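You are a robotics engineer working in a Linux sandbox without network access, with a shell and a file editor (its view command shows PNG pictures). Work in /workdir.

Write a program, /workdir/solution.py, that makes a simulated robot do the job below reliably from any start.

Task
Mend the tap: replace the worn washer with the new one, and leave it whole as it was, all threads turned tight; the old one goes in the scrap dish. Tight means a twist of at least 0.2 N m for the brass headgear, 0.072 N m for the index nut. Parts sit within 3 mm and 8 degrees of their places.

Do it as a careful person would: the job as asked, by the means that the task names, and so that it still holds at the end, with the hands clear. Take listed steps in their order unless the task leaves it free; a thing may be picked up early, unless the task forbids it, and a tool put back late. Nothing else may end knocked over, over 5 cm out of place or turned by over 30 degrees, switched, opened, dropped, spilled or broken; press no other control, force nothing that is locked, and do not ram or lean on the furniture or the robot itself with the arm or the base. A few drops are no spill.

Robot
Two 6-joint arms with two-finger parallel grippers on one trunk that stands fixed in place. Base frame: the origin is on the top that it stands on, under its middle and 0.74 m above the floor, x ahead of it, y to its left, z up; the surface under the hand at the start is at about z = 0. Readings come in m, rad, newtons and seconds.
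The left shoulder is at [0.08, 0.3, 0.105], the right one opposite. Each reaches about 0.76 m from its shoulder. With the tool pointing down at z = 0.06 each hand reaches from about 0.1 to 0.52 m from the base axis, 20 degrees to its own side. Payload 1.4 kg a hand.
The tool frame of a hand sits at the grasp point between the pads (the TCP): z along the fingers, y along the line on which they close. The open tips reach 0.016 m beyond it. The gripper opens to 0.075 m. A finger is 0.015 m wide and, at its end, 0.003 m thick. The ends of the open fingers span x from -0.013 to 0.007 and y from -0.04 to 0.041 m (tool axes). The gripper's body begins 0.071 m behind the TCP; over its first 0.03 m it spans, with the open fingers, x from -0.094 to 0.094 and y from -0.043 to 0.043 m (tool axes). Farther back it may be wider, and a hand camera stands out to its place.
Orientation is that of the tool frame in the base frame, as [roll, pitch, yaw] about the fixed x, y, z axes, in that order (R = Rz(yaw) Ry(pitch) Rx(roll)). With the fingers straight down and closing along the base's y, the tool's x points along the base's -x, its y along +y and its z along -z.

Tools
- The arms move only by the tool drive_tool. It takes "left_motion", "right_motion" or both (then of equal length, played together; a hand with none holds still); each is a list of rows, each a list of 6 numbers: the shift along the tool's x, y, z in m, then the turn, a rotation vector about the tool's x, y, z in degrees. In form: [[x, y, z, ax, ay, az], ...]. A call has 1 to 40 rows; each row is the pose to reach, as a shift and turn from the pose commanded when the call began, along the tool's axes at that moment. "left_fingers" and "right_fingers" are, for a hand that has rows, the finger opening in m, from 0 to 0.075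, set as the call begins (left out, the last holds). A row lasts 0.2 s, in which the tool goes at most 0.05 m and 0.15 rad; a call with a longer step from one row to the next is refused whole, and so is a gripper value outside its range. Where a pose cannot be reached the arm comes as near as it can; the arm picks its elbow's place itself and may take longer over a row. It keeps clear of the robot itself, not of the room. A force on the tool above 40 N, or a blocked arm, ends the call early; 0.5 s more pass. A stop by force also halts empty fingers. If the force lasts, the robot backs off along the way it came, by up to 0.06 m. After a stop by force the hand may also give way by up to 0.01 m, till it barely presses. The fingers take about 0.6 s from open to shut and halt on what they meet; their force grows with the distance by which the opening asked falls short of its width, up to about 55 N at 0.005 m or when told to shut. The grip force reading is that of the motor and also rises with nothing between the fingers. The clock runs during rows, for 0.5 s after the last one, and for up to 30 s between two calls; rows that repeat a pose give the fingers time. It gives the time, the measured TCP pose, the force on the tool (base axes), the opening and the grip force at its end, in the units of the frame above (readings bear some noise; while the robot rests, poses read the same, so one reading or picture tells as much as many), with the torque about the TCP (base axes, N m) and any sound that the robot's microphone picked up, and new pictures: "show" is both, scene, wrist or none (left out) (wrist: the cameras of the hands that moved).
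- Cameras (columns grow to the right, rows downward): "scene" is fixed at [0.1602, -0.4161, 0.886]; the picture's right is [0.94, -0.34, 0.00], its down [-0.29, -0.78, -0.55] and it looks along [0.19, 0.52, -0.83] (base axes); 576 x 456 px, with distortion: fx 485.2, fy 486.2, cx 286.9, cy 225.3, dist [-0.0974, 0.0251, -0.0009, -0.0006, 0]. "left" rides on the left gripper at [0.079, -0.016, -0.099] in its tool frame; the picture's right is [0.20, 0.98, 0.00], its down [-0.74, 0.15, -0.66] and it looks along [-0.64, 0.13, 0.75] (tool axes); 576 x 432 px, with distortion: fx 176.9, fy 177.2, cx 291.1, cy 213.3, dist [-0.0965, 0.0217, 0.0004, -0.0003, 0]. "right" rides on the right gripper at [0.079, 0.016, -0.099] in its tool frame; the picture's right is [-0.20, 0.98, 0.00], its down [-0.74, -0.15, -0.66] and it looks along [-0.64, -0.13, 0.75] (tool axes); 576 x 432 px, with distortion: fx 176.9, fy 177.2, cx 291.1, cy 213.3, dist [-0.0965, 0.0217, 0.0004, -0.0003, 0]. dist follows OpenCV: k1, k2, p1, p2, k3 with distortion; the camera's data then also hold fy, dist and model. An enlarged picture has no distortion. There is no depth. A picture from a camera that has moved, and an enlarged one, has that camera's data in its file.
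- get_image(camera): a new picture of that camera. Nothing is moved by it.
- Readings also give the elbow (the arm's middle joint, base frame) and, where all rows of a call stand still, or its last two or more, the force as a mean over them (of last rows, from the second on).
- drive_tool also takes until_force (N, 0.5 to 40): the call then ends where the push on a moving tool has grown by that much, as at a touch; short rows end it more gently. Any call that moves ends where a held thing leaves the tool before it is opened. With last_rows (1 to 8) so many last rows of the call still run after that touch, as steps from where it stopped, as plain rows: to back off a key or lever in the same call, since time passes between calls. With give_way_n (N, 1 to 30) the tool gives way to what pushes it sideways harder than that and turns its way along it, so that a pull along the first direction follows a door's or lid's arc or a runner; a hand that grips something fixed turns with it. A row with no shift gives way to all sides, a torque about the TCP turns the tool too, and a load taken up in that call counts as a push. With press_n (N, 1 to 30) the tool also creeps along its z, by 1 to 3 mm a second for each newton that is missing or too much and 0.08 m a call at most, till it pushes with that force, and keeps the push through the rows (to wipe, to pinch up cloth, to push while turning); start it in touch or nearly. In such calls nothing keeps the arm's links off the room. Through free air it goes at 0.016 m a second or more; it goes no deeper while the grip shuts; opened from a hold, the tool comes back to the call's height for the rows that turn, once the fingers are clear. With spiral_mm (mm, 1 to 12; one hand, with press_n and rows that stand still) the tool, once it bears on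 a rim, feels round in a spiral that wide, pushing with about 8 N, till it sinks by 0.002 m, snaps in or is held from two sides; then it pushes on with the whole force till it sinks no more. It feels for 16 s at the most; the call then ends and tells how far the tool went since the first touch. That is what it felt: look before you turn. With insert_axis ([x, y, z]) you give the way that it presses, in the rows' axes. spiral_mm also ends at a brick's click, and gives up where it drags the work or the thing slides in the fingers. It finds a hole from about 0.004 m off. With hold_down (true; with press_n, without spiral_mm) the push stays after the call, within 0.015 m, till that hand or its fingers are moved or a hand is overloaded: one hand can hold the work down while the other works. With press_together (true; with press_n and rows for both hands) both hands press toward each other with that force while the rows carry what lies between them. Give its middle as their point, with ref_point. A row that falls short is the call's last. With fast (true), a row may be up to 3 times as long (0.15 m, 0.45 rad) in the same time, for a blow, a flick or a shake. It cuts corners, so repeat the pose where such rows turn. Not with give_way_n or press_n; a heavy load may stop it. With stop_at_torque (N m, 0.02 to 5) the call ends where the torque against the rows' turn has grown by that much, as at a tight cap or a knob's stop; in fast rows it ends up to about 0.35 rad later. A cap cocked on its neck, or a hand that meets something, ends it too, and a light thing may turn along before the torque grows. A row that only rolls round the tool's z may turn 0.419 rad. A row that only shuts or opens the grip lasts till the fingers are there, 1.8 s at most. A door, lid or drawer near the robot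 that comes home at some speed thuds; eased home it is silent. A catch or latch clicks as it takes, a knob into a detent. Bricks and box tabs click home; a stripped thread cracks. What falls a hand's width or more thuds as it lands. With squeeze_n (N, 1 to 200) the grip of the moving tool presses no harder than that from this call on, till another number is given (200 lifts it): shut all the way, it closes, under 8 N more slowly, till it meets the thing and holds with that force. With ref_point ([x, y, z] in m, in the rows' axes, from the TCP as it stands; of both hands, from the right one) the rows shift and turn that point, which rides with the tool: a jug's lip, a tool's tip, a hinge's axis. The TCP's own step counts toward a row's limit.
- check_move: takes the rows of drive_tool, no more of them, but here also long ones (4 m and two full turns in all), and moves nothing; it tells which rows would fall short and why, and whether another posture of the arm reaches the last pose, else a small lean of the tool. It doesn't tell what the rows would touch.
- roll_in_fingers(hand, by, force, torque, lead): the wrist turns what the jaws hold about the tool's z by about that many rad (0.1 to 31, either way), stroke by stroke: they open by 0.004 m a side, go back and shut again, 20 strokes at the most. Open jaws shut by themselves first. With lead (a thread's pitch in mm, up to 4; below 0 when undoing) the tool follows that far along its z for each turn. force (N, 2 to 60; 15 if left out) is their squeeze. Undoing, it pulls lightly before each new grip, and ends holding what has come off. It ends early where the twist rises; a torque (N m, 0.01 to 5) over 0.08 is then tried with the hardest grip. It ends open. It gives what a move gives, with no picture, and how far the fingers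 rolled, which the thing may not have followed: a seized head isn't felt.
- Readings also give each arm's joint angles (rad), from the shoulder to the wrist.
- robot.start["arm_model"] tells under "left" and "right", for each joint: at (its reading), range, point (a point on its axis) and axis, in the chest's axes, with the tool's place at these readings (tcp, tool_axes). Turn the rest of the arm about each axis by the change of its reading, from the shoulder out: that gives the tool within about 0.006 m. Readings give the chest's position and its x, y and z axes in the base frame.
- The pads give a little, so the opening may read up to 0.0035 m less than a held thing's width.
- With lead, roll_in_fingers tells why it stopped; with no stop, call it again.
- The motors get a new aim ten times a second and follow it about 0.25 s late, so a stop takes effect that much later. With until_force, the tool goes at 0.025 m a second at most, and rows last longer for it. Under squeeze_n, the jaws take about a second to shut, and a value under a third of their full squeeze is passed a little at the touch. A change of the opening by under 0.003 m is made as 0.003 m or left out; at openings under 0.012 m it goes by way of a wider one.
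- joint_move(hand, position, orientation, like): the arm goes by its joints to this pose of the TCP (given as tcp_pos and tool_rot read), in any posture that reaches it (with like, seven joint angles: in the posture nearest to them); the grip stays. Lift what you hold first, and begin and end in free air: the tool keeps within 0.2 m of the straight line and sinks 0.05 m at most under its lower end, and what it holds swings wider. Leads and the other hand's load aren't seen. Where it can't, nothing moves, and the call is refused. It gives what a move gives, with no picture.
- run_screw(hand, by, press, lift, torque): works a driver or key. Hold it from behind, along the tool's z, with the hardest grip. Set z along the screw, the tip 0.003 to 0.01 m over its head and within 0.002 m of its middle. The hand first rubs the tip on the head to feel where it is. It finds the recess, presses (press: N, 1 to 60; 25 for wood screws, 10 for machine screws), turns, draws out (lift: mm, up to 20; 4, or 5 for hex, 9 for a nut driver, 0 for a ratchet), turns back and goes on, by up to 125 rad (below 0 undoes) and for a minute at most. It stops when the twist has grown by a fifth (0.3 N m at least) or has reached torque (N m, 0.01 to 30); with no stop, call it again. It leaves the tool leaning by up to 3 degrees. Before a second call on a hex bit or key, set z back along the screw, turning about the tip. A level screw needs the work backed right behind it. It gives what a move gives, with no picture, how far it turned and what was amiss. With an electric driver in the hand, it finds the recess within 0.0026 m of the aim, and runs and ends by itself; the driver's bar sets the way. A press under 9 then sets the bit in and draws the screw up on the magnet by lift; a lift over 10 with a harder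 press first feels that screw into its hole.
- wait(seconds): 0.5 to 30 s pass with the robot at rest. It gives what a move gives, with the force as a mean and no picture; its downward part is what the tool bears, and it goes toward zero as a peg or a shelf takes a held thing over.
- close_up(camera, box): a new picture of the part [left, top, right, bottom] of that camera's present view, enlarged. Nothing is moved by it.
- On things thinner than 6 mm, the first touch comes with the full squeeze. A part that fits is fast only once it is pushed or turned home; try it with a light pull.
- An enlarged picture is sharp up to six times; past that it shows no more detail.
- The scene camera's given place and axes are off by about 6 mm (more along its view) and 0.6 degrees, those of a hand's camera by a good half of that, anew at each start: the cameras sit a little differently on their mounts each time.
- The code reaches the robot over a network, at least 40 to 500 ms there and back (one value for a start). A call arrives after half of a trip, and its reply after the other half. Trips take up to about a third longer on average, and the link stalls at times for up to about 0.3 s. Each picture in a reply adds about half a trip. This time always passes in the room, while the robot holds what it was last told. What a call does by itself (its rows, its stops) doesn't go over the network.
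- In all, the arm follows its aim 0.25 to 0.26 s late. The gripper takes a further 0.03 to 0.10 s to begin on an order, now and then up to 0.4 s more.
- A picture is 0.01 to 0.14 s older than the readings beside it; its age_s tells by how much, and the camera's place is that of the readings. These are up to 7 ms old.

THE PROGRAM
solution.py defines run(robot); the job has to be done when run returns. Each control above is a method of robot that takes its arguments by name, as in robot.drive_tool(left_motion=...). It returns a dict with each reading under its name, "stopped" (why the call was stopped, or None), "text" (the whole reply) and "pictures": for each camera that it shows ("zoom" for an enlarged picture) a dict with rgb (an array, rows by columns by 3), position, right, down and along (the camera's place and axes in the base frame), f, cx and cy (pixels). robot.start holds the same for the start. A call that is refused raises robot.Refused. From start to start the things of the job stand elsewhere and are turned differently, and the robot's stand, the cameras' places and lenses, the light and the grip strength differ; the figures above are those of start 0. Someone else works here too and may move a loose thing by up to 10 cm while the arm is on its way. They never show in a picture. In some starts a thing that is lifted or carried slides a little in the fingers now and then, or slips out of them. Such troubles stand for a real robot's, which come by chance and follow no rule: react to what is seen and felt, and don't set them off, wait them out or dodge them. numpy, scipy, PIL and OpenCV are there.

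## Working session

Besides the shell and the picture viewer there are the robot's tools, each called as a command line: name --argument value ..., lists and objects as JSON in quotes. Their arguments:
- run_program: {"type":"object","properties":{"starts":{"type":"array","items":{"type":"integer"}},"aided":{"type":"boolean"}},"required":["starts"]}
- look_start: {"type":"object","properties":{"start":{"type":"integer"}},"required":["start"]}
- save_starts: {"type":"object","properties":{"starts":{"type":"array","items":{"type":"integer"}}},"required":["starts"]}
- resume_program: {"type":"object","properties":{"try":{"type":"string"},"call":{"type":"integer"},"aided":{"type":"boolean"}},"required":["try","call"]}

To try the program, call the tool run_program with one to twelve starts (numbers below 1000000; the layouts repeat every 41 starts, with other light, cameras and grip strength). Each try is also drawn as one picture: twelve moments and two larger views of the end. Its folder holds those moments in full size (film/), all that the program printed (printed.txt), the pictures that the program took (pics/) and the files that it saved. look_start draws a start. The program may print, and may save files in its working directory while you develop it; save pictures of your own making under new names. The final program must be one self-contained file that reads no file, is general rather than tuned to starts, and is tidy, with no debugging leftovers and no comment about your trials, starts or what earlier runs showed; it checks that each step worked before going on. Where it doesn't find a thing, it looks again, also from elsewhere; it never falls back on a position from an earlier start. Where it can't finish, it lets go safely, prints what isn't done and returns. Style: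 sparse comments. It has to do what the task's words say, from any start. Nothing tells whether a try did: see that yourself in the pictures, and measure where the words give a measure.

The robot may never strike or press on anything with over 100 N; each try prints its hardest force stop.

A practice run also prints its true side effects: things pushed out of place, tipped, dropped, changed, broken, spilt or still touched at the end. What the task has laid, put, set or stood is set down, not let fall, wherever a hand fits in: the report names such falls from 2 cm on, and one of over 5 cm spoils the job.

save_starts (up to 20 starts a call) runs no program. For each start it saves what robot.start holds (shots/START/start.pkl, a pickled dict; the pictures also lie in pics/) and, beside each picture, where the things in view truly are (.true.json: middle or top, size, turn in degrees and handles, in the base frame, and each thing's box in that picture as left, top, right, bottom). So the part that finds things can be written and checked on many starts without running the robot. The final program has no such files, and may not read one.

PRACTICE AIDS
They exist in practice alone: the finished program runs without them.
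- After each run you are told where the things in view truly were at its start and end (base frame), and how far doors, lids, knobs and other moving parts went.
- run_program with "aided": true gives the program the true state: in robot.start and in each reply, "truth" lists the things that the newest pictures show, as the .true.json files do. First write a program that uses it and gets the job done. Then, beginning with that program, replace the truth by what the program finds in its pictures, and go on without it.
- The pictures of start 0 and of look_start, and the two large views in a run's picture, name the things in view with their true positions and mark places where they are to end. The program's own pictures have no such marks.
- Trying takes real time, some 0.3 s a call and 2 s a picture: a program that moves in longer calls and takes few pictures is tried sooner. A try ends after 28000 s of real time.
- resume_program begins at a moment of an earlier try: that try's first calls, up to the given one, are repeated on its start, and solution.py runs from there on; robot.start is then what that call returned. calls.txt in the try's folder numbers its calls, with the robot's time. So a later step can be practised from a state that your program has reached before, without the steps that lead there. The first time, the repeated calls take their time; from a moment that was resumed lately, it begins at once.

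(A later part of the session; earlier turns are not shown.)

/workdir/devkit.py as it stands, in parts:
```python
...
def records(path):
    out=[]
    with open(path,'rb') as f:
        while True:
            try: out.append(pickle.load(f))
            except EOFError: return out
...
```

run_program --starts '[47,48,49,50,51,52,53,54,55,56,57,44]' --aided true

```text
start 47: the program ran to its end; ended at 614 s after 301 calls; force stops 0; side effects: none; picture: runs/034_start47/film.png
truly, at the start (base frame, m): new washer middle [0.296, 0.041, 0.029], turned -117.0 degrees; brass headgear middle [0.375, 0.2, 0.1], turned -90.0 degrees; chrome shroud middle [0.375, 0.2, 0.086], turned -90.0 degrees; cross handle middle [0.375, 0.2, 0.121], turned -90.0 degrees; marker ring middle [0.375, 0.2, 0.129], turned -90.0 degrees; index nut middle [0.375, 0.2, 0.139], turned -90.0 degrees; tap scrap top [0.375, 0.375, 0.013], turned -90.0 degrees; red shorts middle [0.412, -0.195, 0.033], its own corners (two of the hem, then the upper outer ends) [[0.363, -0.184, 0.001], [0.369, -0.302, 0.001], [0.478, -0.314, 0.004], [0.504, -0.166, 0.003]], the middle of its top edge [0.433, -0.271, 0.001], 18% lying open; spare tap body middle [0.358, 0.2, 0.039], turned -90.0 degrees; scrap dish middle [0.375, 0.375, 0.02], turned -90.0 degrees; tap mending board middle [0.345, 0.2, 0.005], turned -90.0 degrees; tap leaflet middle [0.664, 0.257, 0.133], turned -97.0 degrees; teal t-shirt middle [0.419, 0.625, 0.035], its own corners (two of the hem, then the upper outer ends) [[0.338, 0.63, 0.002], [0.414, 0.648, 0.001], [0.435, 0.527, 0.001], [0.358, 0.698, 0.003]], the middle of its top edge [0.511, 0.572, 0.002], 17% lying open; tea towel middle [0.722, -0.161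, 0.191], its own corners [[0.856, -0.15, 0.088], [0.611, -0.15, 0.066], [0.593, -0.172, 0.082], [0.833, -0.166, 0.065]], 10% lying open
truly, at the end (base frame, m): brass headgear middle [0.375, 0.2, 0.1], turned -66.0 degrees; chrome shroud middle [0.375, 0.199, 0.086], turned -66.0 degrees; cross handle middle [0.375, 0.2, 0.121], turned -91.0 degrees; marker ring middle [0.375, 0.2, 0.129], turned -91.0 degrees; index nut middle [0.375, 0.2, 0.139], turned -110.0 degrees; worn washer middle [0.376, 0.376, 0.033], turned -60.0 degrees; tap scrap top [0.375, 0.375, 0.013], turned -90.0 degrees; spare tap body middle [0.358, 0.2, 0.039], turned -90.0 degrees; tap mending board middle [0.345, 0.2, 0.005], turned -90.0 degrees; scrap dish middle [0.375, 0.375, 0.02], turned -90.0 degrees; red shorts middle [0.412, -0.195, 0.033], its own corners (two of the hem, then the upper outer ends) [[0.363, -0.184, 0.001], [0.369, -0.302, 0.001], [0.478, -0.314, 0.004], [0.504, -0.166, 0.003]], the middle of its top edge [0.433, -0.271, 0.001], 18% lying open; tap leaflet middle [0.664, 0.257, 0.133], turned -97.0 degrees

start 48: the program ran to its end; ended at 668 s after 317 calls; force stops 0; side effects: none; picture: runs/034_start48/film.png
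truly, at the start (base frame, m): new washer middle [0.434, -0.027, 0.029], turned 155.0 degrees; brass headgear middle [0.375, 0.2, 0.1], turned -90.0 degrees; chrome shroud middle [0.375, 0.2, 0.086], turned -90.0 degrees; cross handle middle [0.375, 0.2, 0.121], turned -90.0 degrees; marker ring middle [0.375, 0.2, 0.129], turned -90.0 degrees; index nut middle [0.375, 0.2, 0.139], turned -90.0 degrees; tap scrap top [0.375, 0.375, 0.013], turned -90.0 degrees; scrap dish middle [0.375, 0.375, 0.02], turned -90.0 degrees; spare tap body middle [0.358, 0.2, 0.039], turned -90.0 degrees; red shorts middle [0.412, -0.195, 0.033], its own corners (two of the hem, then the upper outer ends) [[0.363, -0.184, 0.001], [0.369, -0.302, 0.001], [0.478, -0.314, 0.004], [0.504, -0.166, 0.003]], the middle of its top edge [0.433, -0.271, 0.001], 18% lying open; tap mending board middle [0.345, 0.2, 0.005], turned -90.0 degrees; tap leaflet middle [0.645, 0.273, 0.133], turned -90.0 degrees; teal t-shirt middle [0.419, 0.625, 0.035], its own corners (two of the hem, then the upper outer ends) [[0.338, 0.63, 0.002], [0.414, 0.648, 0.001], [0.435, 0.527, 0.001], [0.358, 0.698, 0.003]], the middle of its top edge [0.511, 0.572, 0.002], 17% lying open; tea towel middle [0.722, -0.161, 0.191], its own corners [[0.856, -0.15, 0.088], [0.611, -0.15, 0.066], [0.593, -0.172, 0.082], [0.833, -0.166, 0.065]], 10% lying open
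truly, at the end (base frame, m): brass headgear middle [0.375, 0.2, 0.1], turned -65.0 degrees; chrome shroud middle [0.375, 0.2, 0.086], turned -65.0 degrees; cross handle middle [0.375, 0.2, 0.121], turned -90.0 degrees; marker ring middle [0.375, 0.2, 0.129], turned -90.0 degrees; index nut middle [0.375, 0.2, 0.139], turned -125.0 degrees; worn washer middle [0.373, 0.374, 0.033], turned -59.0 degrees; tap scrap top [0.375, 0.375, 0.013], turned -90.0 degrees; spare tap body middle [0.358, 0.2, 0.039], turned -90.0 degrees; tap mending board middle [0.345, 0.2, 0.005], turned -90.0 degrees; scrap dish middle [0.375, 0.375, 0.02], turned -90.0 degrees; red shorts middle [0.412, -0.195, 0.033], its own corners (two of the hem, then the upper outer ends) [[0.363, -0.184, 0.001], [0.369, -0.302, 0.001], [0.478, -0.314, 0.004], [0.504, -0.166, 0.003]], the middle of its top edge [0.433, -0.271, 0.001], 18% lying open; tap leaflet middle [0.645, 0.273, 0.133], turned -90.0 degrees; tea towel middle [0.722, -0.161, 0.191], its own corners [[0.856, -0.15, 0.088], [0.611, -0.15, 0.066], [0.593, -0.172, 0.082], [0.833, -0.166, 0.065]], 10% lying open

start 49: the program ran to its end; ended at 672 s after 305 calls; force stops 0; side effects: none; picture: runs/034_start49/film.png
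truly, at the start (base frame, m): new washer middle [0.428, -0.008, 0.029], turned -152.0 degrees; chrome shroud middle [0.375, 0.1, 0.086], turned -90.0 degrees; cross handle middle [0.375, 0.1, 0.121], turned -90.0 degrees; marker ring middle [0.375, 0.1, 0.129], turned -90.0 degrees; index nut middle [0.375, 0.1, 0.139], turned -90.0 degrees; tap scrap top [0.375, 0.275, 0.013], turned -90.0 degrees; red shorts middle [0.411, -0.294, 0.033], its own corners (two of the hem, then the upper outer ends) [[0.363, -0.284, 0.001], [0.369, -0.402, 0.001], [0.478, -0.414, 0.005], [0.504, -0.266, 0.003]], the middle of its top edge [0.433, -0.371, 0.001], 18% lying open; scrap dish middle [0.375, 0.275, 0.02], turned -90.0 degrees; spare tap body middle [0.358, 0.1, 0.039], turned -90.0 degrees; tap mending board middle [0.345, 0.1, 0.005], turned -90.0 degrees; teal t-shirt middle [0.419, 0.525, 0.035], its own corners (two of the hem, then the upper outer ends) [[0.338, 0.53, 0.002], [0.414, 0.548, 0.001], [0.435, 0.427, 0.001], [0.358, 0.598, 0.003]], the middle of its top edge [0.511, 0.472, 0.002], 17% lying open; tap leaflet middle [0.663, 0.105, 0.133], turned -83.0 degrees; tea towel middle [0.724, -0.259, 0.191], its own corners [[0.859, -0.249, 0.087], [0.612, -0.247, 0.066], [0.592, -0.272, 0.081], [0.838, -0.265, 0.064]], 10% lying open
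truly, at the end (base frame, m): brass headgear middle [0.375, 0.1, 0.1], turned -63.0 degrees; chrome shroud middle [0.375, 0.1, 0.086], turned -63.0 degrees; cross handle middle [0.375, 0.1, 0.121], turned -88.0 degrees; marker ring middle [0.375, 0.1, 0.129], turned -88.0 degrees; index nut middle [0.375, 0.1, 0.139], turned -103.0 degrees; worn washer middle [0.374, 0.275, 0.033], turned -61.0 degrees; tap scrap top [0.375, 0.275, 0.013], turned -90.0 degrees; spare tap body middle [0.358, 0.1, 0.039], turned -90.0 degrees; tap mending board middle [0.345, 0.1, 0.005], turned -90.0 degrees; red shorts middle [0.411, -0.294, 0.033], its own corners (two of the hem, then the upper outer ends) [[0.363, -0.284, 0.001], [0.369, -0.402, 0.001], [0.478, -0.414, 0.005], [0.504, -0.266, 0.003]], the middle of its top edge [0.433, -0.371, 0.001], 18% lying open; scrap dish middle [0.375, 0.275, 0.02], turned -90.0 degrees; tap leaflet middle [0.663, 0.105, 0.133], turned -83.0 degrees; tea towel middle [0.724, -0.259, 0.191], its own corners [[0.859, -0.249, 0.087], [0.612, -0.247, 0.066], [0.592, -0.272, 0.081], [0.838, -0.265, 0.064]], 10% lying open

start 50: the program ran to its end; ended at 566 s after 267 calls; force stops 0; side effects: none; picture: runs/034_start50/film.png
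truly, at the start (base frame, m): new washer middle [0.324, 0.096, 0.029], turned 12.0 degrees; brass headgear middle [0.325, 0.2, 0.1], turned -90.0 degrees; chrome shroud middle [0.325, 0.2, 0.086], turned -90.0 degrees; cross handle middle [0.325, 0.2, 0.121], turned -90.0 degrees; marker ring middle [0.325, 0.2, 0.129], turned -90.0 degrees; index nut middle [0.325, 0.2, 0.139], turned -90.0 degrees; tap scrap top [0.325, 0.375, 0.013], turned -90.0 degrees; red shorts middle [0.362, -0.195, 0.033], its own corners (two of the hem, then the upper outer ends) [[0.313, -0.184, 0.001], [0.319, -0.302, 0.001], [0.428, -0.314, 0.004], [0.454, -0.166, 0.003]], the middle of its top edge [0.383, -0.271, 0.001], 18% lying open; scrap dish middle [0.325, 0.375, 0.02], turned -90.0 degrees; spare tap body middle [0.308, 0.2, 0.039], turned -90.0 degrees; tap mending board middle [0.295, 0.2, 0.005], turned -90.0 degrees; tap leaflet middle [0.632, 0.22, 0.133], turned -100.0 degrees; tea towel middle [0.672, -0.161, 0.191], its own corners [[0.806, -0.15, 0.088], [0.561, -0.15, 0.066], [0.543, -0.172, 0.082], [0.783, -0.166, 0.065]], 10% lying open; teal t-shirt middle [0.369, 0.625, 0.035], its own corners (two of the hem, then the upper outer ends) [[0.288, 0.63, 0.002], [0.364, 0.648, 0.001], [0.385, 0.527, 0.001], [0.308, 0.698, 0.003]], the middle of its top edge [0.461, 0.572, 0.002], 17% lying open; tea towel middle [0.734, -0.159, -0.104], its own corners [[0.877, -0.149, -0.205], [0.611, -0.146, -0.229], [0.592, -0.165, -0.205], [0.863, -0.168, -0.225]], 10% lying open
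truly, at the end (base frame, m): brass headgear middle [0.325, 0.2, 0.1], turned -65.0 degrees; chrome shroud middle [0.325, 0.2, 0.086], turned -66.0 degrees; cross handle middle [0.325, 0.2, 0.121], turned -91.0 degrees; marker ring middle [0.325, 0.2, 0.129], turned -91.0 degrees; index nut middle [0.325, 0.2, 0.139], turned -125.0 degrees; worn washer middle [0.324, 0.374, 0.033], turned -53.0 degrees; tap scrap top [0.325, 0.375, 0.013], turned -90.0 degrees; spare tap body middle [0.308, 0.2, 0.039], turned -90.0 degrees; tap mending board middle [0.295, 0.2, 0.005], turned -90.0 degrees; scrap dish middle [0.325, 0.375, 0.02], turned -90.0 degrees; red shorts middle [0.362, -0.195, 0.033], its own corners (two of the hem, then the upper outer ends) [[0.313, -0.184, 0.001], [0.319, -0.302, 0.001], [0.428, -0.314, 0.004], [0.454, -0.166, 0.003]], the middle of its top edge [0.383, -0.271, 0.001], 18% lying open; tap leaflet middle [0.632, 0.22, 0.133], turned -100.0 degrees; tea towel middle [0.672, -0.161, 0.191], its own corners [[0.806, -0.15, 0.088], [0.561, -0.15, 0.066], [0.543, -0.172, 0.082], [0.783, -0.166, 0.065]], 10% lying open

start 51: the program ran to its end; ended at 606 s after 311 calls; force stops 0; side effects: none; picture: runs/034_start51/film.png
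truly, at the start (base frame, m): new washer middle [0.338, 0.015, 0.029], turned 50.0 degrees; brass headgear middle [0.325, 0.15, 0.1], turned -90.0 degrees; chrome shroud middle [0.325, 0.15, 0.086], turned -90.0 degrees; cross handle middle [0.325, 0.15, 0.121], turned -90.0 degrees; index nut middle [0.325, 0.15, 0.139], turned -90.0 degrees; tap scrap top [0.325, 0.325, 0.013], turned -90.0 degrees; red shorts middle [0.362, -0.245, 0.033], its own corners (two of the hem, then the upper outer ends) [[0.313, -0.234, 0.001], [0.319, -0.352, 0.001], [0.428, -0.364, 0.004], [0.454, -0.216, 0.003]], the middle of its top edge [0.383, -0.321, 0.001], 18% lying open; scrap dish middle [0.325, 0.325, 0.02], turned -90.0 degrees; spare tap body middle [0.308, 0.15, 0.039], turned -90.0 degrees; tap mending board middle [0.295, 0.15, 0.005], turned -90.0 degrees; tap leaflet middle [0.634, 0.202, 0.133], turned -96.0 degrees; tea towel middle [0.672, -0.211, 0.191], its own corners [[0.806, -0.2, 0.088], [0.561, -0.2, 0.066], [0.543, -0.222, 0.082], [0.783, -0.216, 0.065]], 10% lying open; teal t-shirt middle [0.369, 0.575, 0.035], its own corners (two of the hem, then the upper outer ends) [[0.288, 0.58, 0.002], [0.364, 0.598, 0.001], [0.385, 0.477, 0.001], [0.308, 0.648, 0.003]], the middle of its top edge [0.461, 0.522, 0.002], 17% lying open; tea towel middle [0.734, -0.209, -0.104], its own corners [[0.877, -0.199, -0.205], [0.611, -0.196, -0.229], [0.592, -0.215, -0.205], [0.863, -0.218, -0.225]], 10% lying open
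truly, at the end (base frame, m): brass headgear middle [0.325, 0.15, 0.1], turned -65.0 degrees; chrome shroud middle [0.325, 0.149, 0.086], turned -66.0 degrees; cross handle middle [0.325, 0.15, 0.121], turned -89.0 degrees; marker ring middle [0.325, 0.15, 0.129], turned -89.0 degrees; index nut middle [0.325, 0.15, 0.139], turned -110.0 degrees; worn washer middle [0.325, 0.326, 0.033], turned -54.0 degrees; tap scrap top [0.325, 0.325, 0.013], turned -90.0 degrees; spare tap body middle [0.308, 0.15, 0.039], turned -90.0 degrees; tap mending board middle [0.295, 0.15, 0.005], turned -90.0 degrees; red shorts middle [0.362, -0.245, 0.033], its own corners (two of the hem, then the upper outer ends) [[0.313, -0.234, 0.001], [0.319, -0.352, 0.001], [0.428, -0.364, 0.004], [0.454, -0.216, 0.003]], the middle of its top edge [0.383, -0.321, 0.001], 18% lying open; scrap dish middle [0.325, 0.325, 0.02], turned -90.0 degrees; tap leaflet middle [0.634, 0.202, 0.133], turned -96.0 degrees; tea towel middle [0.672, -0.211, 0.191], its own corners [[0.806, -0.2, 0.088], [0.561, -0.2, 0.066], [0.543, -0.222, 0.082], [0.783, -0.216, 0.065]], 10% lying open

start 52: the program ran to its end; ended at 571 s after 287 calls; force stops 0; side effects: none; picture: runs/034_start52/film.png
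truly, at the start (base frame, m): new washer middle [0.304, 0.039, 0.029], turned -17.0 degrees; chrome shroud middle [0.325, 0.15, 0.086], turned -90.0 degrees; cross handle middle [0.325, 0.15, 0.121], turned -90.0 degrees; marker ring middle [0.325, 0.15, 0.129], turned -90.0 degrees; index nut middle [0.325, 0.15, 0.139], turned -90.0 degrees; tap scrap top [0.325, 0.325, 0.013], turned -90.0 degrees; red shorts middle [0.362, -0.245, 0.033], its own corners (two of the hem, then the upper outer ends) [[0.313, -0.234, 0.001], [0.319, -0.352, 0.001], [0.428, -0.364, 0.004], [0.454, -0.216, 0.003]], the middle of its top edge [0.383, -0.321, 0.001], 18% lying open; scrap dish middle [0.325, 0.325, 0.02], turned -90.0 degrees; spare tap body middle [0.308, 0.15, 0.039], turned -90.0 degrees; tap mending board middle [0.295, 0.15, 0.005], turned -90.0 degrees; tap leaflet middle [0.633, 0.149, 0.133], turned -96.0 degrees; tea towel middle [0.672, -0.211, 0.191], its own corners [[0.806, -0.2, 0.088], [0.561, -0.2, 0.066], [0.543, -0.222, 0.082], [0.783, -0.216, 0.065]], 10% lying open; teal t-shirt middle [0.369, 0.575, 0.035], its own corners (two of the hem, then the upper outer ends) [[0.288, 0.58, 0.002], [0.364, 0.598, 0.001], [0.385, 0.477, 0.001], [0.308, 0.648, 0.003]], the middle of its top edge [0.461, 0.522, 0.002], 17% lying open; tea towel middle [0.734, -0.209, -0.104], its own corners [[0.877, -0.199, -0.205], [0.611, -0.196, -0.229], [0.592, -0.215, -0.205], [0.863, -0.218, -0.225]], 10% lying open
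truly, at the end (base frame, m): brass headgear middle [0.325, 0.15, 0.1], turned -65.0 degrees; chrome shroud middle [0.325, 0.15, 0.086], turned -67.0 degrees; cross handle middle [0.325, 0.15, 0.121], turned -90.0 degrees; marker ring middle [0.325, 0.151, 0.129], turned -89.0 degrees; index nut middle [0.325, 0.15, 0.139], turned -108.0 degrees; worn washer middle [0.323, 0.324, 0.033], turned -55.0 degrees; tap scrap top [0.325, 0.325, 0.013], turned -90.0 degrees; spare tap body middle [0.308, 0.15, 0.039], turned -90.0 degrees; tap mending board middle [0.295, 0.15, 0.005], turned -90.0 degrees; scrap dish middle [0.325, 0.325, 0.02], turned -90.0 degrees; red shorts middle [0.362, -0.245, 0.033], its own corners (two of the hem, then the upper outer ends) [[0.313, -0.234, 0.001], [0.319, -0.352, 0.001], [0.428, -0.364, 0.004], [0.454, -0.216, 0.003]], the middle of its top edge [0.383, -0.321, 0.001], 18% lying open; tap leaflet middle [0.633, 0.149, 0.133], turned -96.0 degrees; tea towel middle [0.672, -0.211, 0.191], its own corners [[0.806, -0.2, 0.088], [0.561, -0.2, 0.066], [0.543, -0.222, 0.082], [0.783, -0.216, 0.065]], 10% lying open

start 53: the program ran to its end; ended at 600 s after 317 calls; force stops 0; side effects: none; picture: runs/034_start53/film.png
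truly, at the start (base frame, m): new washer middle [0.389, -0.137, 0.029], turned -11.0 degrees; chrome shroud middle [0.375, 0.1, 0.086], turned -90.0 degrees; cross handle middle [0.375, 0.1, 0.121], turned -90.0 degrees; marker ring middle [0.375, 0.1, 0.129], turned -90.0 degrees; index nut middle [0.375, 0.1, 0.139], turned -90.0 degrees; tap scrap top [0.375, 0.275, 0.013], turned -90.0 degrees; red shorts middle [0.411, -0.294, 0.033], its own corners (two of the hem, then the upper outer ends) [[0.363, -0.284, 0.001], [0.369, -0.402, 0.001], [0.478, -0.414, 0.005], [0.504, -0.266, 0.003]], the middle of its top edge [0.433, -0.371, 0.001], 18% lying open; scrap dish middle [0.375, 0.275, 0.02], turned -90.0 degrees; spare tap body middle [0.358, 0.1, 0.039], turned -90.0 degrees; tap mending board middle [0.345, 0.1, 0.005], turned -90.0 degrees; teal t-shirt middle [0.419, 0.525, 0.035], its own corners (two of the hem, then the upper outer ends) [[0.338, 0.53, 0.002], [0.414, 0.548, 0.001], [0.435, 0.427, 0.001], [0.358, 0.598, 0.003]], the middle of its top edge [0.511, 0.472, 0.002], 17% lying open; tea towel middle [0.722, -0.261, 0.191], its own corners [[0.856, -0.25, 0.088], [0.611, -0.25, 0.066], [0.593, -0.272, 0.082], [0.833, -0.266, 0.065]], 10% lying open; tap leaflet middle [0.669, 0.058, 0.133], turned -86.0 degrees; tea towel middle [0.784, -0.259, -0.104], its own corners [[0.927, -0.249, -0.205], [0.661, -0.246, -0.229], [0.642, -0.265, -0.205], [0.913, -0.268, -0.225]], 10% lying open
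truly, at the end (base frame, m): brass headgear middle [0.375, 0.1, 0.1], turned -65.0 degrees; chrome shroud middle [0.376, 0.101, 0.086], turned -60.0 degrees; cross handle middle [0.375, 0.1, 0.121], turned -87.0 degrees; marker ring middle [0.375, 0.1, 0.129], turned -87.0 degrees; index nut middle [0.375, 0.1, 0.139], turned -110.0 degrees; worn washer middle [0.374, 0.274, 0.033], turned -62.0 degrees; tap scrap top [0.375, 0.275, 0.013], turned -90.0 degrees; spare tap body middle [0.358, 0.1, 0.039], turned -90.0 degrees; tap mending board middle [0.345, 0.1, 0.005], turned -90.0 degrees; scrap dish middle [0.375, 0.275, 0.02], turned -90.0 degrees; red shorts middle [0.411, -0.295, 0.033], its own corners (two of the hem, then the upper outer ends) [[0.363, -0.284, 0.001], [0.369, -0.402, 0.001], [0.478, -0.414, 0.004], [0.504, -0.266, 0.003]], the middle of its top edge [0.433, -0.371, 0.001], 18% lying open; tap leaflet middle [0.669, 0.058, 0.133], turned -86.0 degrees

start 54: the program ran to its end; ended at 625 s after 316 calls; force stops 0; side effects: none; picture: runs/034_start54/film.png
truly, at the start (base frame, m): new washer middle [0.325, 0.077, 0.029], turned -109.0 degrees; brass headgear middle [0.325, 0.2, 0.1], turned -90.0 degrees; chrome shroud middle [0.325, 0.2, 0.086], turned -90.0 degrees; cross handle middle [0.325, 0.2, 0.121], turned -90.0 degrees; marker ring middle [0.325, 0.2, 0.129], turned -90.0 degrees; index nut middle [0.325, 0.2, 0.139], turned -90.0 degrees; tap scrap top [0.325, 0.375, 0.013], turned -90.0 degrees; red shorts middle [0.362, -0.195, 0.033], its own corners (two of the hem, then the upper outer ends) [[0.313, -0.184, 0.001], [0.319, -0.302, 0.001], [0.428, -0.314, 0.004], [0.454, -0.166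, 0.003]], the middle of its top edge [0.383, -0.271, 0.001], 18% lying open; scrap dish middle [0.325, 0.375, 0.02], turned -90.0 degrees; spare tap body middle [0.308, 0.2, 0.039], turned -90.0 degrees; tap mending board middle [0.295, 0.2, 0.005], turned -90.0 degrees; tap leaflet middle [0.633, 0.234, 0.133], turned -99.0 degrees; tea towel middle [0.672, -0.161, 0.191], its own corners [[0.806, -0.15, 0.088], [0.561, -0.15, 0.066], [0.543, -0.172, 0.082], [0.783, -0.166, 0.065]], 10% lying open; teal t-shirt middle [0.369, 0.625, 0.035], its own corners (two of the hem, then the upper outer ends) [[0.288, 0.63, 0.002], [0.364, 0.648, 0.001], [0.385, 0.527, 0.001], [0.308, 0.698, 0.003]], the middle of its top edge [0.461, 0.572, 0.002], 17% lying open; tea towel middle [0.734, -0.159, -0.104], its own corners [[0.877, -0.149, -0.205], [0.611, -0.146, -0.229], [0.592, -0.165, -0.205], [0.863, -0.168, -0.225]], 10% lying open
truly, at the end (base frame, m): brass headgear middle [0.325, 0.2, 0.1], turned -62.0 degrees; chrome shroud middle [0.325, 0.199, 0.086], turned -61.0 degrees; cross handle middle [0.325, 0.199, 0.121], turned -115.0 degrees; marker ring middle [0.324, 0.2, 0.129], turned -115.0 degrees; index nut middle [0.325, 0.2, 0.139], turned -127.0 degrees; worn washer middle [0.323, 0.375, 0.033], turned -57.0 degrees; tap scrap top [0.325, 0.375, 0.013], turned -90.0 degrees; spare tap body middle [0.308, 0.2, 0.039], turned -90.0 degrees; tap mending board middle [0.295, 0.2, 0.005], turned -90.0 degrees; scrap dish middle [0.325, 0.375, 0.02], turned -90.0 degrees; red shorts middle [0.362, -0.195, 0.033], its own corners (two of the hem, then the upper outer ends) [[0.313, -0.184, 0.001], [0.319, -0.302, 0.001], [0.428, -0.314, 0.004], [0.454, -0.166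, 0.003]], the middle of its top edge [0.383, -0.271, 0.001], 18% lying open; tap leaflet middle [0.633, 0.234, 0.133], turned -99.0 degrees; tea towel middle [0.672, -0.161, 0.191], its own corners [[0.806, -0.15, 0.088], [0.561, -0.15, 0.066], [0.543, -0.172, 0.082], [0.783, -0.166, 0.065]], 10% lying open

start 55: the program ran to its end; ended at 586 s after 288 calls; force stops 0; side effects: none; picture: runs/034_start55/film.png
truly, at the start (base frame, m): new washer middle [0.352, 0.016, 0.029], turned -73.0 degrees; brass headgear middle [0.325, 0.15, 0.1], turned -90.0 degrees; chrome shroud middle [0.325, 0.15, 0.086], turned -90.0 degrees; cross handle middle [0.325, 0.15, 0.121], turned -90.0 degrees; marker ring middle [0.325, 0.15, 0.129], turned -90.0 degrees; index nut middle [0.325, 0.15, 0.139], turned -90.0 degrees; tap scrap top [0.325, 0.325, 0.013], turned -90.0 degrees; red shorts middle [0.362, -0.245, 0.033], its own corners (two of the hem, then the upper outer ends) [[0.313, -0.234, 0.001], [0.319, -0.352, 0.001], [0.428, -0.364, 0.004], [0.454, -0.216, 0.003]], the middle of its top edge [0.383, -0.321, 0.001], 18% lying open; scrap dish middle [0.325, 0.325, 0.02], turned -90.0 degrees; spare tap body middle [0.308, 0.15, 0.039], turned -90.0 degrees; tap mending board middle [0.295, 0.15, 0.005], turned -90.0 degrees; tap leaflet middle [0.627, 0.178, 0.133], turned -90.0 degrees; tea towel middle [0.672, -0.211, 0.191], its own corners [[0.806, -0.2, 0.088], [0.561, -0.2, 0.066], [0.543, -0.222, 0.082], [0.783, -0.216, 0.065]], 10% lying open; teal t-shirt middle [0.369, 0.575, 0.035], its own corners (two of the hem, then the upper outer ends) [[0.288, 0.58, 0.002], [0.364, 0.598, 0.001], [0.385, 0.477, 0.001], [0.308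, 0.648, 0.003]], the middle of its top edge [0.461, 0.522, 0.002], 17% lying open; tea towel middle [0.734, -0.209, -0.104], its own corners [[0.877, -0.199, -0.205], [0.611, -0.196, -0.229], [0.592, -0.215, -0.205], [0.863, -0.218, -0.225]], 10% lying open
truly, at the end (base frame, m): brass headgear middle [0.325, 0.15, 0.1], turned -66.0 degrees; chrome shroud middle [0.324, 0.15, 0.086], turned -66.0 degrees; cross handle middle [0.325, 0.15, 0.121], turned -90.0 degrees; marker ring middle [0.325, 0.15, 0.129], turned -90.0 degrees; index nut middle [0.325, 0.15, 0.139], turned -108.0 degrees; worn washer middle [0.326, 0.325, 0.033], turned -55.0 degrees; tap scrap top [0.325, 0.325, 0.013], turned -90.0 degrees; spare tap body middle [0.308, 0.15, 0.039], turned -90.0 degrees; tap mending board middle [0.295, 0.15, 0.005], turned -90.0 degrees; scrap dish middle [0.325, 0.325, 0.02], turned -90.0 degrees; red shorts middle [0.362, -0.245, 0.033], its own corners (two of the hem, then the upper outer ends) [[0.313, -0.234, 0.001], [0.319, -0.352, 0.001], [0.428, -0.364, 0.004], [0.454, -0.216, 0.003]], the middle of its top edge [0.383, -0.321, 0.001], 18% lying open; tap leaflet middle [0.627, 0.178, 0.133], turned -90.0 degrees; tea towel middle [0.672, -0.211, 0.191], its own corners [[0.806, -0.2, 0.088], [0.561, -0.2, 0.066], [0.543, -0.222, 0.082], [0.783, -0.216, 0.065]], 10% lying open

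start 56: the program ran to its end; ended at 739 s after 331 calls; force stops 0; side effects: none; picture: runs/034_start56/film.png
truly, at the start (base frame, m): new washer middle [0.416, -0.012, 0.029], turned -141.0 degrees; brass headgear middle [0.325, 0.15, 0.1], turned -90.0 degrees; chrome shroud middle [0.325, 0.15, 0.086], turned -90.0 degrees; cross handle middle [0.325, 0.15, 0.121], turned -90.0 degrees; marker ring middle [0.325, 0.15, 0.129], turned -90.0 degrees; index nut middle [0.325, 0.15, 0.139], turned -90.0 degrees; tap scrap top [0.325, 0.325, 0.013], turned -90.0 degrees; red shorts middle [0.362, -0.245, 0.033], its own corners (two of the hem, then the upper outer ends) [[0.313, -0.234, 0.001], [0.319, -0.352, 0.001], [0.428, -0.364, 0.004], [0.454, -0.216, 0.003]], the middle of its top edge [0.383, -0.321, 0.001], 18% lying open; scrap dish middle [0.325, 0.325, 0.02], turned -90.0 degrees; spare tap body middle [0.308, 0.15, 0.039], turned -90.0 degrees; tap mending board middle [0.295, 0.15, 0.005], turned -90.0 degrees; tap leaflet middle [0.625, 0.166, 0.133], turned -79.0 degrees; teal t-shirt middle [0.369, 0.575, 0.035], its own corners (two of the hem, then the upper outer ends) [[0.288, 0.58, 0.002], [0.364, 0.598, 0.001], [0.385, 0.477, 0.001], [0.308, 0.648, 0.003]], the middle of its top edge [0.461, 0.522, 0.002], 17% lying open; tea towel middle [0.676, -0.202, 0.191], its own corners [[0.814, -0.197, 0.088], [0.565, -0.189, 0.066], [0.539, -0.215, 0.08], [0.79, -0.211, 0.063]], 9% lying open; tea towel middle [0.735, -0.202, -0.104], its own corners [[0.884, -0.193, -0.208], [0.609, -0.183, -0.231], [0.586, -0.207, -0.205], [0.868, -0.213, -0.224]], 11% lying open
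truly, at the end (base frame, m): brass headgear middle [0.325, 0.15, 0.1], turned -67.0 degrees; chrome shroud middle [0.326, 0.15, 0.086], turned -67.0 degrees; cross handle middle [0.325, 0.15, 0.121], turned -90.0 degrees; marker ring middle [0.325, 0.15, 0.129], turned -90.0 degrees; index nut middle [0.325, 0.15, 0.139], turned -108.0 degrees; worn washer middle [0.328, 0.325, 0.033], turned -53.0 degrees; tap scrap top [0.325, 0.325, 0.013], turned -90.0 degrees; spare tap body middle [0.308, 0.15, 0.039], turned -90.0 degrees; tap mending board middle [0.295, 0.15, 0.005], turned -90.0 degrees; scrap dish middle [0.325, 0.325, 0.02], turned -90.0 degrees; red shorts middle [0.362, -0.245, 0.033], its own corners (two of the hem, then the upper outer ends) [[0.313, -0.234, 0.001], [0.319, -0.352, 0.001], [0.428, -0.364, 0.004], [0.454, -0.216, 0.003]], the middle of its top edge [0.383, -0.321, 0.001], 18% lying open; tap leaflet middle [0.625, 0.166, 0.133], turned -79.0 degrees; tea towel middle [0.676, -0.202, 0.191], its own corners [[0.814, -0.197, 0.088], [0.565, -0.189, 0.066], [0.539, -0.215, 0.08], [0.79, -0.211, 0.063]], 9% lying open

start 57: the program ran to its end; ended at 659 s after 311 calls; force stops 0; side effects: none; picture: runs/034_start57/film.png
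truly, at the start (base frame, m): new washer middle [0.425, -0.024, 0.029], turned 108.0 degrees; brass headgear middle [0.375, 0.15, 0.1], turned -90.0 degrees; chrome shroud middle [0.375, 0.15, 0.086], turned -90.0 degrees; cross handle middle [0.375, 0.15, 0.121], turned -90.0 degrees; marker ring middle [0.375, 0.15, 0.129], turned -90.0 degrees; index nut middle [0.375, 0.15, 0.139], turned -90.0 degrees; tap scrap top [0.375, 0.325, 0.013], turned -90.0 degrees; red shorts middle [0.412, -0.245, 0.033], its own corners (two of the hem, then the upper outer ends) [[0.363, -0.234, 0.001], [0.369, -0.352, 0.001], [0.478, -0.364, 0.004], [0.504, -0.216, 0.003]], the middle of its top edge [0.433, -0.321, 0.001], 18% lying open; scrap dish middle [0.375, 0.325, 0.02], turned -90.0 degrees; spare tap body middle [0.358, 0.15, 0.039], turned -90.0 degrees; tap mending board middle [0.345, 0.15, 0.005], turned -90.0 degrees; teal t-shirt middle [0.419, 0.575, 0.035], its own corners (two of the hem, then the upper outer ends) [[0.338, 0.58, 0.002], [0.414, 0.598, 0.001], [0.435, 0.477, 0.001], [0.358, 0.648, 0.003]], the middle of its top edge [0.511, 0.522, 0.002], 17% lying open; tap leaflet middle [0.68, 0.139, 0.133], turned -98.0 degrees; tea towel middle [0.722, -0.211, 0.191], its own corners [[0.856, -0.2, 0.088], [0.611, -0.2, 0.066], [0.593, -0.222, 0.082], [0.833, -0.216, 0.065]], 10% lying open
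truly, at the end (base frame, m): brass headgear middle [0.375, 0.15, 0.1], turned -65.0 degrees; chrome shroud middle [0.375, 0.15, 0.086], turned -65.0 degrees; cross handle middle [0.375, 0.15, 0.121], turned -91.0 degrees; marker ring middle [0.375, 0.15, 0.129], turned -91.0 degrees; index nut middle [0.375, 0.15, 0.139], turned -111.0 degrees; worn washer middle [0.373, 0.325, 0.033], turned -60.0 degrees; tap scrap top [0.375, 0.325, 0.013], turned -90.0 degrees; spare tap body middle [0.358, 0.15, 0.039], turned -90.0 degrees; tap mending board middle [0.345, 0.15, 0.005], turned -90.0 degrees; scrap dish middle [0.375, 0.325, 0.02], turned -90.0 degrees; red shorts middle [0.412, -0.245, 0.033], its own corners (two of the hem, then the upper outer ends) [[0.363, -0.234, 0.001], [0.369, -0.352, 0.001], [0.478, -0.364, 0.004], [0.504, -0.216, 0.003]], the middle of its top edge [0.433, -0.321, 0.001], 18% lying open; tap leaflet middle [0.68, 0.139, 0.133], turned -98.0 degrees; tea towel middle [0.722, -0.211, 0.191], its own corners [[0.856, -0.2, 0.088], [0.611, -0.2, 0.066], [0.593, -0.222, 0.082], [0.833, -0.216, 0.065]], 10% lying open

start 44: the program ran to its end; ended at 638 s after 266 calls; force stops 0; side effects: none; picture: runs/034_start44/film.png
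truly, at the start (base frame, m): new washer middle [0.365, 0.022, 0.029], turned -56.0 degrees; brass headgear middle [0.375, 0.15, 0.1], turned -90.0 degrees; chrome shroud middle [0.375, 0.15, 0.086], turned -90.0 degrees; cross handle middle [0.375, 0.15, 0.121], turned -90.0 degrees; marker ring middle [0.375, 0.15, 0.129], turned -90.0 degrees; index nut middle [0.375, 0.15, 0.139], turned -90.0 degrees; tap scrap top [0.375, 0.325, 0.013], turned -90.0 degrees; red shorts middle [0.412, -0.245, 0.033], its own corners (two of the hem, then the upper outer ends) [[0.363, -0.234, 0.001], [0.369, -0.352, 0.001], [0.478, -0.364, 0.004], [0.504, -0.216, 0.003]], the middle of its top edge [0.433, -0.321, 0.001], 18% lying open; scrap dish middle [0.375, 0.325, 0.02], turned -90.0 degrees; spare tap body middle [0.358, 0.15, 0.039], turned -90.0 degrees; tap mending board middle [0.345, 0.15, 0.005], turned -90.0 degrees; tap leaflet middle [0.671, 0.204, 0.133], turned -84.0 degrees; teal t-shirt middle [0.419, 0.575, 0.035], its own corners (two of the hem, then the upper outer ends) [[0.338, 0.58, 0.002], [0.414, 0.598, 0.001], [0.435, 0.477, 0.001], [0.358, 0.648, 0.003]], the middle of its top edge [0.511, 0.522, 0.002], 17% lying open; tea towel middle [0.722, -0.211, 0.191], its own corners [[0.856, -0.2, 0.088], [0.611, -0.2, 0.066], [0.593, -0.222, 0.082], [0.833, -0.216, 0.065]], 10% lying open
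truly, at the end (base frame, m): brass headgear middle [0.375, 0.15, 0.1], turned -65.0 degrees; chrome shroud middle [0.375, 0.15, 0.086], turned -66.0 degrees; cross handle middle [0.375, 0.15, 0.121], turned -90.0 degrees; marker ring middle [0.375, 0.15, 0.129], turned -89.0 degrees; index nut middle [0.375, 0.15, 0.139], turned -122.0 degrees; worn washer middle [0.374, 0.327, 0.033], turned -59.0 degrees; tap scrap top [0.375, 0.325, 0.013], turned -90.0 degrees; spare tap body middle [0.358, 0.15, 0.039], turned -90.0 degrees; tap mending board middle [0.345, 0.15, 0.005], turned -90.0 degrees; scrap dish middle [0.375, 0.325, 0.02], turned -90.0 degrees; red shorts middle [0.412, -0.245, 0.033], its own corners (two of the hem, then the upper outer ends) [[0.363, -0.234, 0.001], [0.369, -0.352, 0.001], [0.478, -0.364, 0.004], [0.504, -0.216, 0.003]], the middle of its top edge [0.433, -0.321, 0.001], 18% lying open; tap leaflet middle [0.671, 0.204, 0.133], turned -84.0 degrees; tea towel middle [0.722, -0.211, 0.191], its own corners [[0.856, -0.2, 0.088], [0.611, -0.2, 0.066], [0.593, -0.222, 0.082], [0.833, -0.216, 0.065]], 10% lying open
```

```bash
cd /workdir; for d in runs/034_*; do echo "== $d: $(grep -c 'LOST' $d/dev.txt) lost; $(grep ' pull ' $d/dev.txt | cut -d' ' -f2-5 | tr '\n' ';') $(grep -c 'False' $d/dev.txt) false; $(grep '##' $d/dev.txt | cut -c1-120 | tr '\n' ';')"; done; awk '/== screw_in/{f=1} f' runs/034_start54/dev.txt | grep -v 'look\|grip' | cut -c1-200; cat moved.py; python moved.py 034
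```

```text
== runs/034_start44: 0 lost; pull 26 26 0.47; 1 false; 
== runs/034_start47: 0 lost; pull 27 27 0.44; 1 false; 
== runs/034_start48: 0 lost; pull 27 27 0.53; 1 false; 
== runs/034_start49: 0 lost; pull 27 27 0.47; 4 false; 
== runs/034_start50: 0 lost; pull 27 27 0.48; 1 false; 
== runs/034_start51: 0 lost; pull 26 26 0.44; 1 false; 
== runs/034_start52: 0 lost; pull 26 26 0.45; 1 false; 
== runs/034_start53: 0 lost; pull 24 24 0.44; 1 false; 
== runs/034_start54: 0 lost; pull 32 32 0.28;pull 88 26 0.41; 1 false; 
== runs/034_start55: 0 lost; pull 26 26 0.49; 1 false; 
== runs/034_start56: 0 lost; pull 24 24 0.47; 1 false; 
== runs/034_start57: 0 lost; pull 27 27 0.49; 1 false; 
252 == screw_in True t 0
253 top (array([ 1.2, -0.1, 59. ]), 44) [24. 16.] headgear [  0   0 101] y134 t0 | handle [ -1  -1 122] y135 t0 | nut [  0   0 140] y135 t0
255 turn p [ -0.6  -0.5 135.3] yaw -55 tilt 15.1 side -0.1 gap 18.9 Tz 0.10
258 top (array([ 0.7, -0.6, 59. ]), 64) [24. 12.] headgear [  0   0 101] y65 t0 | handle [ -1   0 121] y66 t0 | nut [  0   0 139] y66 t0
260 turn p [ -0.8  -0.9 135.3] yaw -55 tilt 15.2 side -0.2 gap 18.9 Tz 0.08
263 top (array([ 0.4, -0.7, 59. ]), 87) [25. 14.] headgear [  0   0 100] y-4 t0 | handle [  0   0 121] y-3 t0 | nut [  0   0 139] y-3 t0
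265 turn p [  0.2  -2.  135.8] yaw -55 tilt 15.3 side -0.1 gap 18.5 Tz 0.14
268 top (array([ 0.5, -1. , 59. ]), 36) [23. 15.] headgear [  0   0 100] y-55 t0 | handle [  0   0 121] y-54 t0 | nut [  0   0 139] y-58 t0
270 turn p [  0.5  -2.3 135.9] yaw -54 tilt 15.3 side -0.3 gap 18.9 Tz 0.37
273 top (array([ 0.2, -0.5, 59. ]), 32) [23. 16.] headgear [  0   0 100] y-58 t0 | handle [  0   0 121] y-58 t0 | nut [  0   0 139] y-74 t0
273 == run_home 0.5497787143782138 t 0
280 reach [  0.   0. 121.] p [  0.2   0.6 120.7] yaw 32 tilt 14.8 side 0.6 gap 71.7 Tz 0.00
282 turn p [ -0.1   0.3 120.5] yaw -1 tilt 15.2 side -0.1 gap 55.8 Tz 0.28
286 pull 32 32 0.28 headgear [  0   0 100] y-60 t0 | handle [  0   0 121] y-91 t0 | nut [  0   0 139] y-105 t0
287 top (array([-1.9, -0.1, 59. ]), 88) [24. 15.] headgear [  0   0 100] y-60 t0 | handle [  0   0 121] y-91 t0 | nut [  0   0 139] y-105 t0
293 reach [  0.    0.  135.8] p [ -0.1  -0.3 135.6] yaw 13 tilt 14.6 side 0.3 gap 31.8 Tz 0.02
294 top (array([ 0. ,  1.1, 59. ]), 88) [24. 17.] headgear [  0   0 100] y-60 t0 | handle [  0   0 121] y-91 t0 | nut [  0   0 139] y-105 t0
296 turn p [  0.1  -0.4 135.3] yaw -54 tilt 15.0 side -0.2 gap 18.9 Tz 0.26
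299 top (array([-0.1,  0.8, 59. ]), 88) [24. 16.] headgear [  0   0 100] y-60 t0 | handle [  0   0 121] y-91 t0 | nut [  0   0 139] y-105 t0
299 == run_home 1.5446163880149817 t 0
305 reach [  0.   0. 121.] p [  0.5  -0.3 120.4] yaw -1 tilt 14.8 side 0.5 gap 72.4 Tz -0.02
307 turn p [ -1.9  -0.1 120.6] yaw -28 tilt 14.5 side -0.5 gap 55.8 Tz 0.41
311 pull 88 26 0.41 headgear [  0   0 100] y-62 t0 | handle [  0  -1 121] y-115 t0 | nut [  0   0 139] y-127 t0
312 top (array([-2.2, -0.3, 59. ]), 64) [21. 16.] headgear [  0   0 100] y-62 t0 | handle [  0  -1 121] y-115 t0 | nut [  0   0 139] y-127 t0
312 == tighten None t 0
316 == stand_back None t 625
316 END headgear [  0   0 100] y-62 t0 | handle [  0  -1 121] y-115 t0 | nut [  0   0 139] y-127 t0 | new [-1  0 65] y-89 t0 | worn [ -2 175  33] y-57 t0 | seal [ 0  0 69] y-92 t0 | dish [  0 175  20]
import sys,glob; sys.path.insert(0,'/workdir')
from devkit import *
for d in sorted(glob.glob(f'runs/{sys.argv[1]}_*')):
    R=records(d+'/log.pkl'); last={}; ev=[]
    for i,(n,k,r) in enumerate(R):
        for t in r.get('truth') or []:
            if 'centre' in t:
                c=np.array(t['centre']); nm=t['name']
                if nm in last and np.linalg.norm(c-last[nm])>0.004 and (nm in('scrap dish','red shorts','teal t-shirt','tap leaflet','spare tap body') or nm=='new washer' and c[2]<0.032): ev.append((i,nm,np.round((c-last[nm])*1000)))
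                last[nm]=c
    print(d,ev)
runs/034_start44 []
runs/034_start47 []
runs/034_start48 []
runs/034_start49 []
runs/034_start50 []
runs/034_start51 []
runs/034_start52 []
runs/034_start53 []
runs/034_start54 []
runs/034_start55 []
runs/034_start56 []
runs/034_start57 []
```

```bash
cd /workdir && cat > t7.py <<'EOF'
import re,glob,sys,numpy as np
for d in sorted(sum((glob.glob(f'runs/{p}_*') for p in sys.argv[1:]),[])):
    L=open(d+'/dev.txt').read().split('\n')
    k=[i for i,l in enumerate(L) if '== seat_top' in l]; e=[i for i,l in enumerate(L) if '== screw_in' in l]
    if not e: continue
    free=[float(l.split('Tz ')[1]) for l in L[k[-1]:e[-1]] if ' turn ' in l]
    gf=[float(l.split()[-1]) for l in L[e[-1]:] if ' grip True' in l]
    out=[]
    for l in L[e[-1]:]:
        if ' turn ' in l: out.append('T'+l.split('Tz ')[1])
        elif ' top (' in l: out.append('/'.join(re.findall(r' y(-?\d+) ',l)))
        elif ' pull ' in l: out.append('P'+l.split()[3])
    print(d[5:],f'free {np.median(free):.2f} grip {np.median(gf):.0f}',' '.join(out[-11:]))
EOF
python t7.py 030 031 034
```

```text
030_start3 free 0.07 grip 56 T0.12 58/58/60 T0.09 -12/-11/-10 T0.26 -61/-60/-77 T0.35 -64/-65/-100 T0.51 P24 -67/-89/-124
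031_start17 free 0.08 grip 51 T0.09 59/60/62 T0.09 -10/-9/-7 T0.29 -60/-60/-66 T0.45 -64/-64/-83 T0.45 P26 -66/-90/-108
031_start18 free 0.08 grip 52 T0.09 57/58/60 T0.09 -11/-11/-9 T0.30 -61/-61/-77 T0.30 -64/-65/-98 T0.46 P24 -67/-90/-122
034_start44 free 0.07 grip 56 T0.10 59/60/62 T0.05 -9/-8/-7 T0.26 -59/-59/-73 T0.29 -63/-63/-96 T0.47 P26 -65/-90/-122
034_start47 free 0.09 grip 56 T0.07 62/63/65 T0.09 -6/-5/-4 T0.36 -61/-61/-71 T0.38 -64/-64/-84 T0.44 P27 -66/-91/-110
034_start48 free 0.09 grip 55 T0.11 65/66/67 T0.11 -3/-3/-1 T0.23 -58/-57/-69 T0.41 -62/-63/-98 T0.53 P27 -65/-90/-125
034_start49 free 0.09 grip 52 T0.11 66/67/69 T0.09 -2/-1/1 T0.30 -58/-58/-64 T0.30 -60/-60/-77 T0.47 P27 -63/-88/-103
034_start50 free 0.09 grip 56 T0.08 62/63/65 T0.10 -6/-5/-4 T0.25 -59/-58/-72 T0.37 -63/-63/-99 T0.48 P27 -65/-91/-125
034_start51 free 0.07 grip 60 T0.09 59/60/62 T0.08 -9/-8/-6 T0.30 -59/-59/-65 T0.48 -64/-64/-87 T0.44 P26 -65/-89/-110
034_start52 free 0.06 grip 55 T0.08 60/61/63 T0.07 -8/-8/-6 T0.31 -59/-59/-64 T0.48 -62/-63/-83 T0.45 P26 -65/-90/-108
034_start53 free 0.08 grip 58 T0.11 48/49/49 T0.08 -21/-20/-20 T0.48 -62/-61/-85 T0.48 -63/-63/-87 T0.44 P24 -65/-87/-110
034_start54 free 0.10 grip 55 T0.37 -58/-58/-74 T0.28 P32 -60/-91/-105 -60/-91/-105 T0.26 -60/-91/-105 T0.41 P26 -62/-115/-127
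034_start55 free 0.08 grip 57 T0.09 59/60/62 T0.08 -10/-9/-7 T0.20 -60/-60/-65 T0.46 -64/-64/-84 T0.49 P26 -66/-90/-108
034_start56 free 0.09 grip 58 T0.10 54/55/57 T0.12 -14/-13/-11 T0.15 -62/-61/-70 T0.40 -65/-65/-85 T0.47 P24 -67/-90/-108
034_start57 free 0.08 grip 54 T0.08 59/60/61 T0.08 -9/-8/-8 T0.33 -61/-61/-72 T0.41 -63/-64/-85 T0.49 P27 -65/-91/-111
```

```bash
cd /workdir && for s in 0 1 2 6 7 8; do echo "== $s"; tail -32 runs/028_start$s/dev.txt | grep ' turn \| top \|END' | sed -E 's/p \[[^]]*\]//; s/\(array[^)]*\), [0-9]+\)//; s/\[[^]]*\]//g' | cut -c1-130 | tail -7; done; grep -n "seal\|spare tap body" <(python - <<'EOF'
import sys; sys.path.insert(0,'/workdir')
from devkit import *
R=records('runs/034_start54/log.pkl')
for t in R[-5][2]['truth']:
    if t['name'] in('spare tap body','brass headgear','index nut'): print(t)
EOF
) | cut -c1-600
```

```text
== 0
317 top   headgear  y-58 t0 | handle  y-58 t0 | nut  y-73 t0
318 grip top  yaw 3 tilt 14.8 side -0.2 gap 18.6 Tz -0.03 55.0
319 turn  yaw -65 tilt 15.3 side 0.5 gap 18.8 Tz 0.26
323 top   headgear  y-59 t0 | handle  y-60 t0 | nut  y-77 t0
337 turn  yaw -90 tilt 15.2 side -0.2 gap 55.7 Tz 0.44
342 top   headgear  y-62 t0 | handle  y-90 t0 | nut  y-106 t0
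345 END headgear  y-62 t0 | handle  y-90 t0 | nut  y-106 t0 | new  y-46 t0 | worn  y-62 t0 | seal  y-96 t0 | dish  y-90 t0
== 1
323 top   headgear  y-59 t0 | handle  y-59 t0 | nut  y-75 t0
326 grip top  yaw 20 tilt 15.0 side 0.2 gap 18.9 Tz -0.01 59.5
327 turn  yaw -47 tilt 15.7 side 0.1 gap 18.4 Tz 0.32
331 top   headgear  y-61 t0 | handle  y-61 t0 | nut  y-83 t0
341 turn  yaw -0 tilt 15.1 side -0.1 gap 55.6 Tz 0.44
346 top   headgear  y-63 t0 | handle  y-89 t0 | nut  y-109 t0
349 END headgear  y-63 t0 | handle  y-89 t0 | nut  y-109 t0 | new  y155 t0 | worn  y-61 t0 | seal  y-92 t0 | dish  y-90 t0
== 2
272 top   headgear  y-56 t0 | handle  y-56 t0 | nut  y-66 t0
274 grip top  yaw 17 tilt 15.2 side -0.3 gap 18.9 Tz 0.00 57.1
275 turn  yaw -50 tilt 15.3 side -0.3 gap 18.4 Tz 0.28
279 top   headgear  y-60 t0 | handle  y-60 t0 | nut  y-86 t0
290 turn  yaw -0 tilt 15.4 side -0.6 gap 55.9 Tz 0.49
295 top   headgear  y-63 t0 | handle  y-90 t0 | nut  y-116 t0
298 END headgear  y-63 t0 | handle  y-90 t0 | nut  y-116 t0 | new  y-69 t0 | worn  y-59 t0 | seal  y-91 t0 | dish  y-90 t0
== 6
245 top   headgear  y-58 t0 | handle  y-58 t0 | nut  y-80 t0
246 grip top  yaw 18 tilt 14.9 side -0.4 gap 18.7 Tz 0.03 55.6
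247 turn  yaw -50 tilt 15.3 side 0.1 gap 18.6 Tz 0.33
251 top   headgear  y-60 t0 | handle  y-60 t0 | nut  y-92 t0
258 turn  yaw -0 tilt 15.0 side -0.5 gap 55.8 Tz 0.49
263 top   headgear  y-63 t0 | handle  y-91 t0 | nut  y-123 t0
266 END headgear  y-63 t0 | handle  y-91 t0 | nut  y-123 t0 | new  y-89 t0 | worn  y-59 t0 | seal  y-91 t0 | dish  y-90 t0
== 7
267 top   headgear  y-57 t0 | handle  y-57 t0 | nut  y-80 t0
276 grip top  yaw 17 tilt 15.2 side 0.1 gap 18.8 Tz 0.04 55.4
277 turn  yaw -51 tilt 15.2 side -0.2 gap 18.4 Tz 0.25
281 top   headgear  y-59 t0 | handle  y-59 t0 | nut  y-90 t0
295 turn  yaw -0 tilt 14.8 side -0.6 gap 55.6 Tz 0.50
300 top   headgear  y-62 t0 | handle  y-88 t0 | nut  y-118 t0
303 END headgear  y-62 t0 | handle  y-88 t0 | nut  y-118 t0 | new  y-180 t0 | worn  y-59 t0 | seal  y-91 t0 | dish  y-90 t0
== 8
273 top   headgear  y-57 t0 | handle  y-56 t0 | nut  y-61 t0
274 grip top  yaw 3 tilt 14.8 side 0.2 gap 18.7 Tz 0.05 51.6
275 turn  yaw -65 tilt 15.1 side -0.2 gap 18.7 Tz 0.20
279 top   headgear  y-59 t0 | handle  y-59 t0 | nut  y-74 t0
295 turn  yaw -90 tilt 15.1 side -0.5 gap 55.8 Tz 0.44
300 top   headgear  y-63 t0 | handle  y-91 t0 | nut  y-105 t0
303 END headgear  y-63 t0 | handle  y-91 t0 | nut  y-105 t0 | new  y-163 t0 | worn  y-61 t0 | seal  y-91 t0 | dish  y-90 t0
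3:{'name': 'spare tap body', 'centre': [0.308, 0.2, 0.039], 'size': [0.15, 0.154, 0.06], 'yaw': -90.0, 'tilt': 0, 'foot_top_z': [0.009, 0.069]}
```

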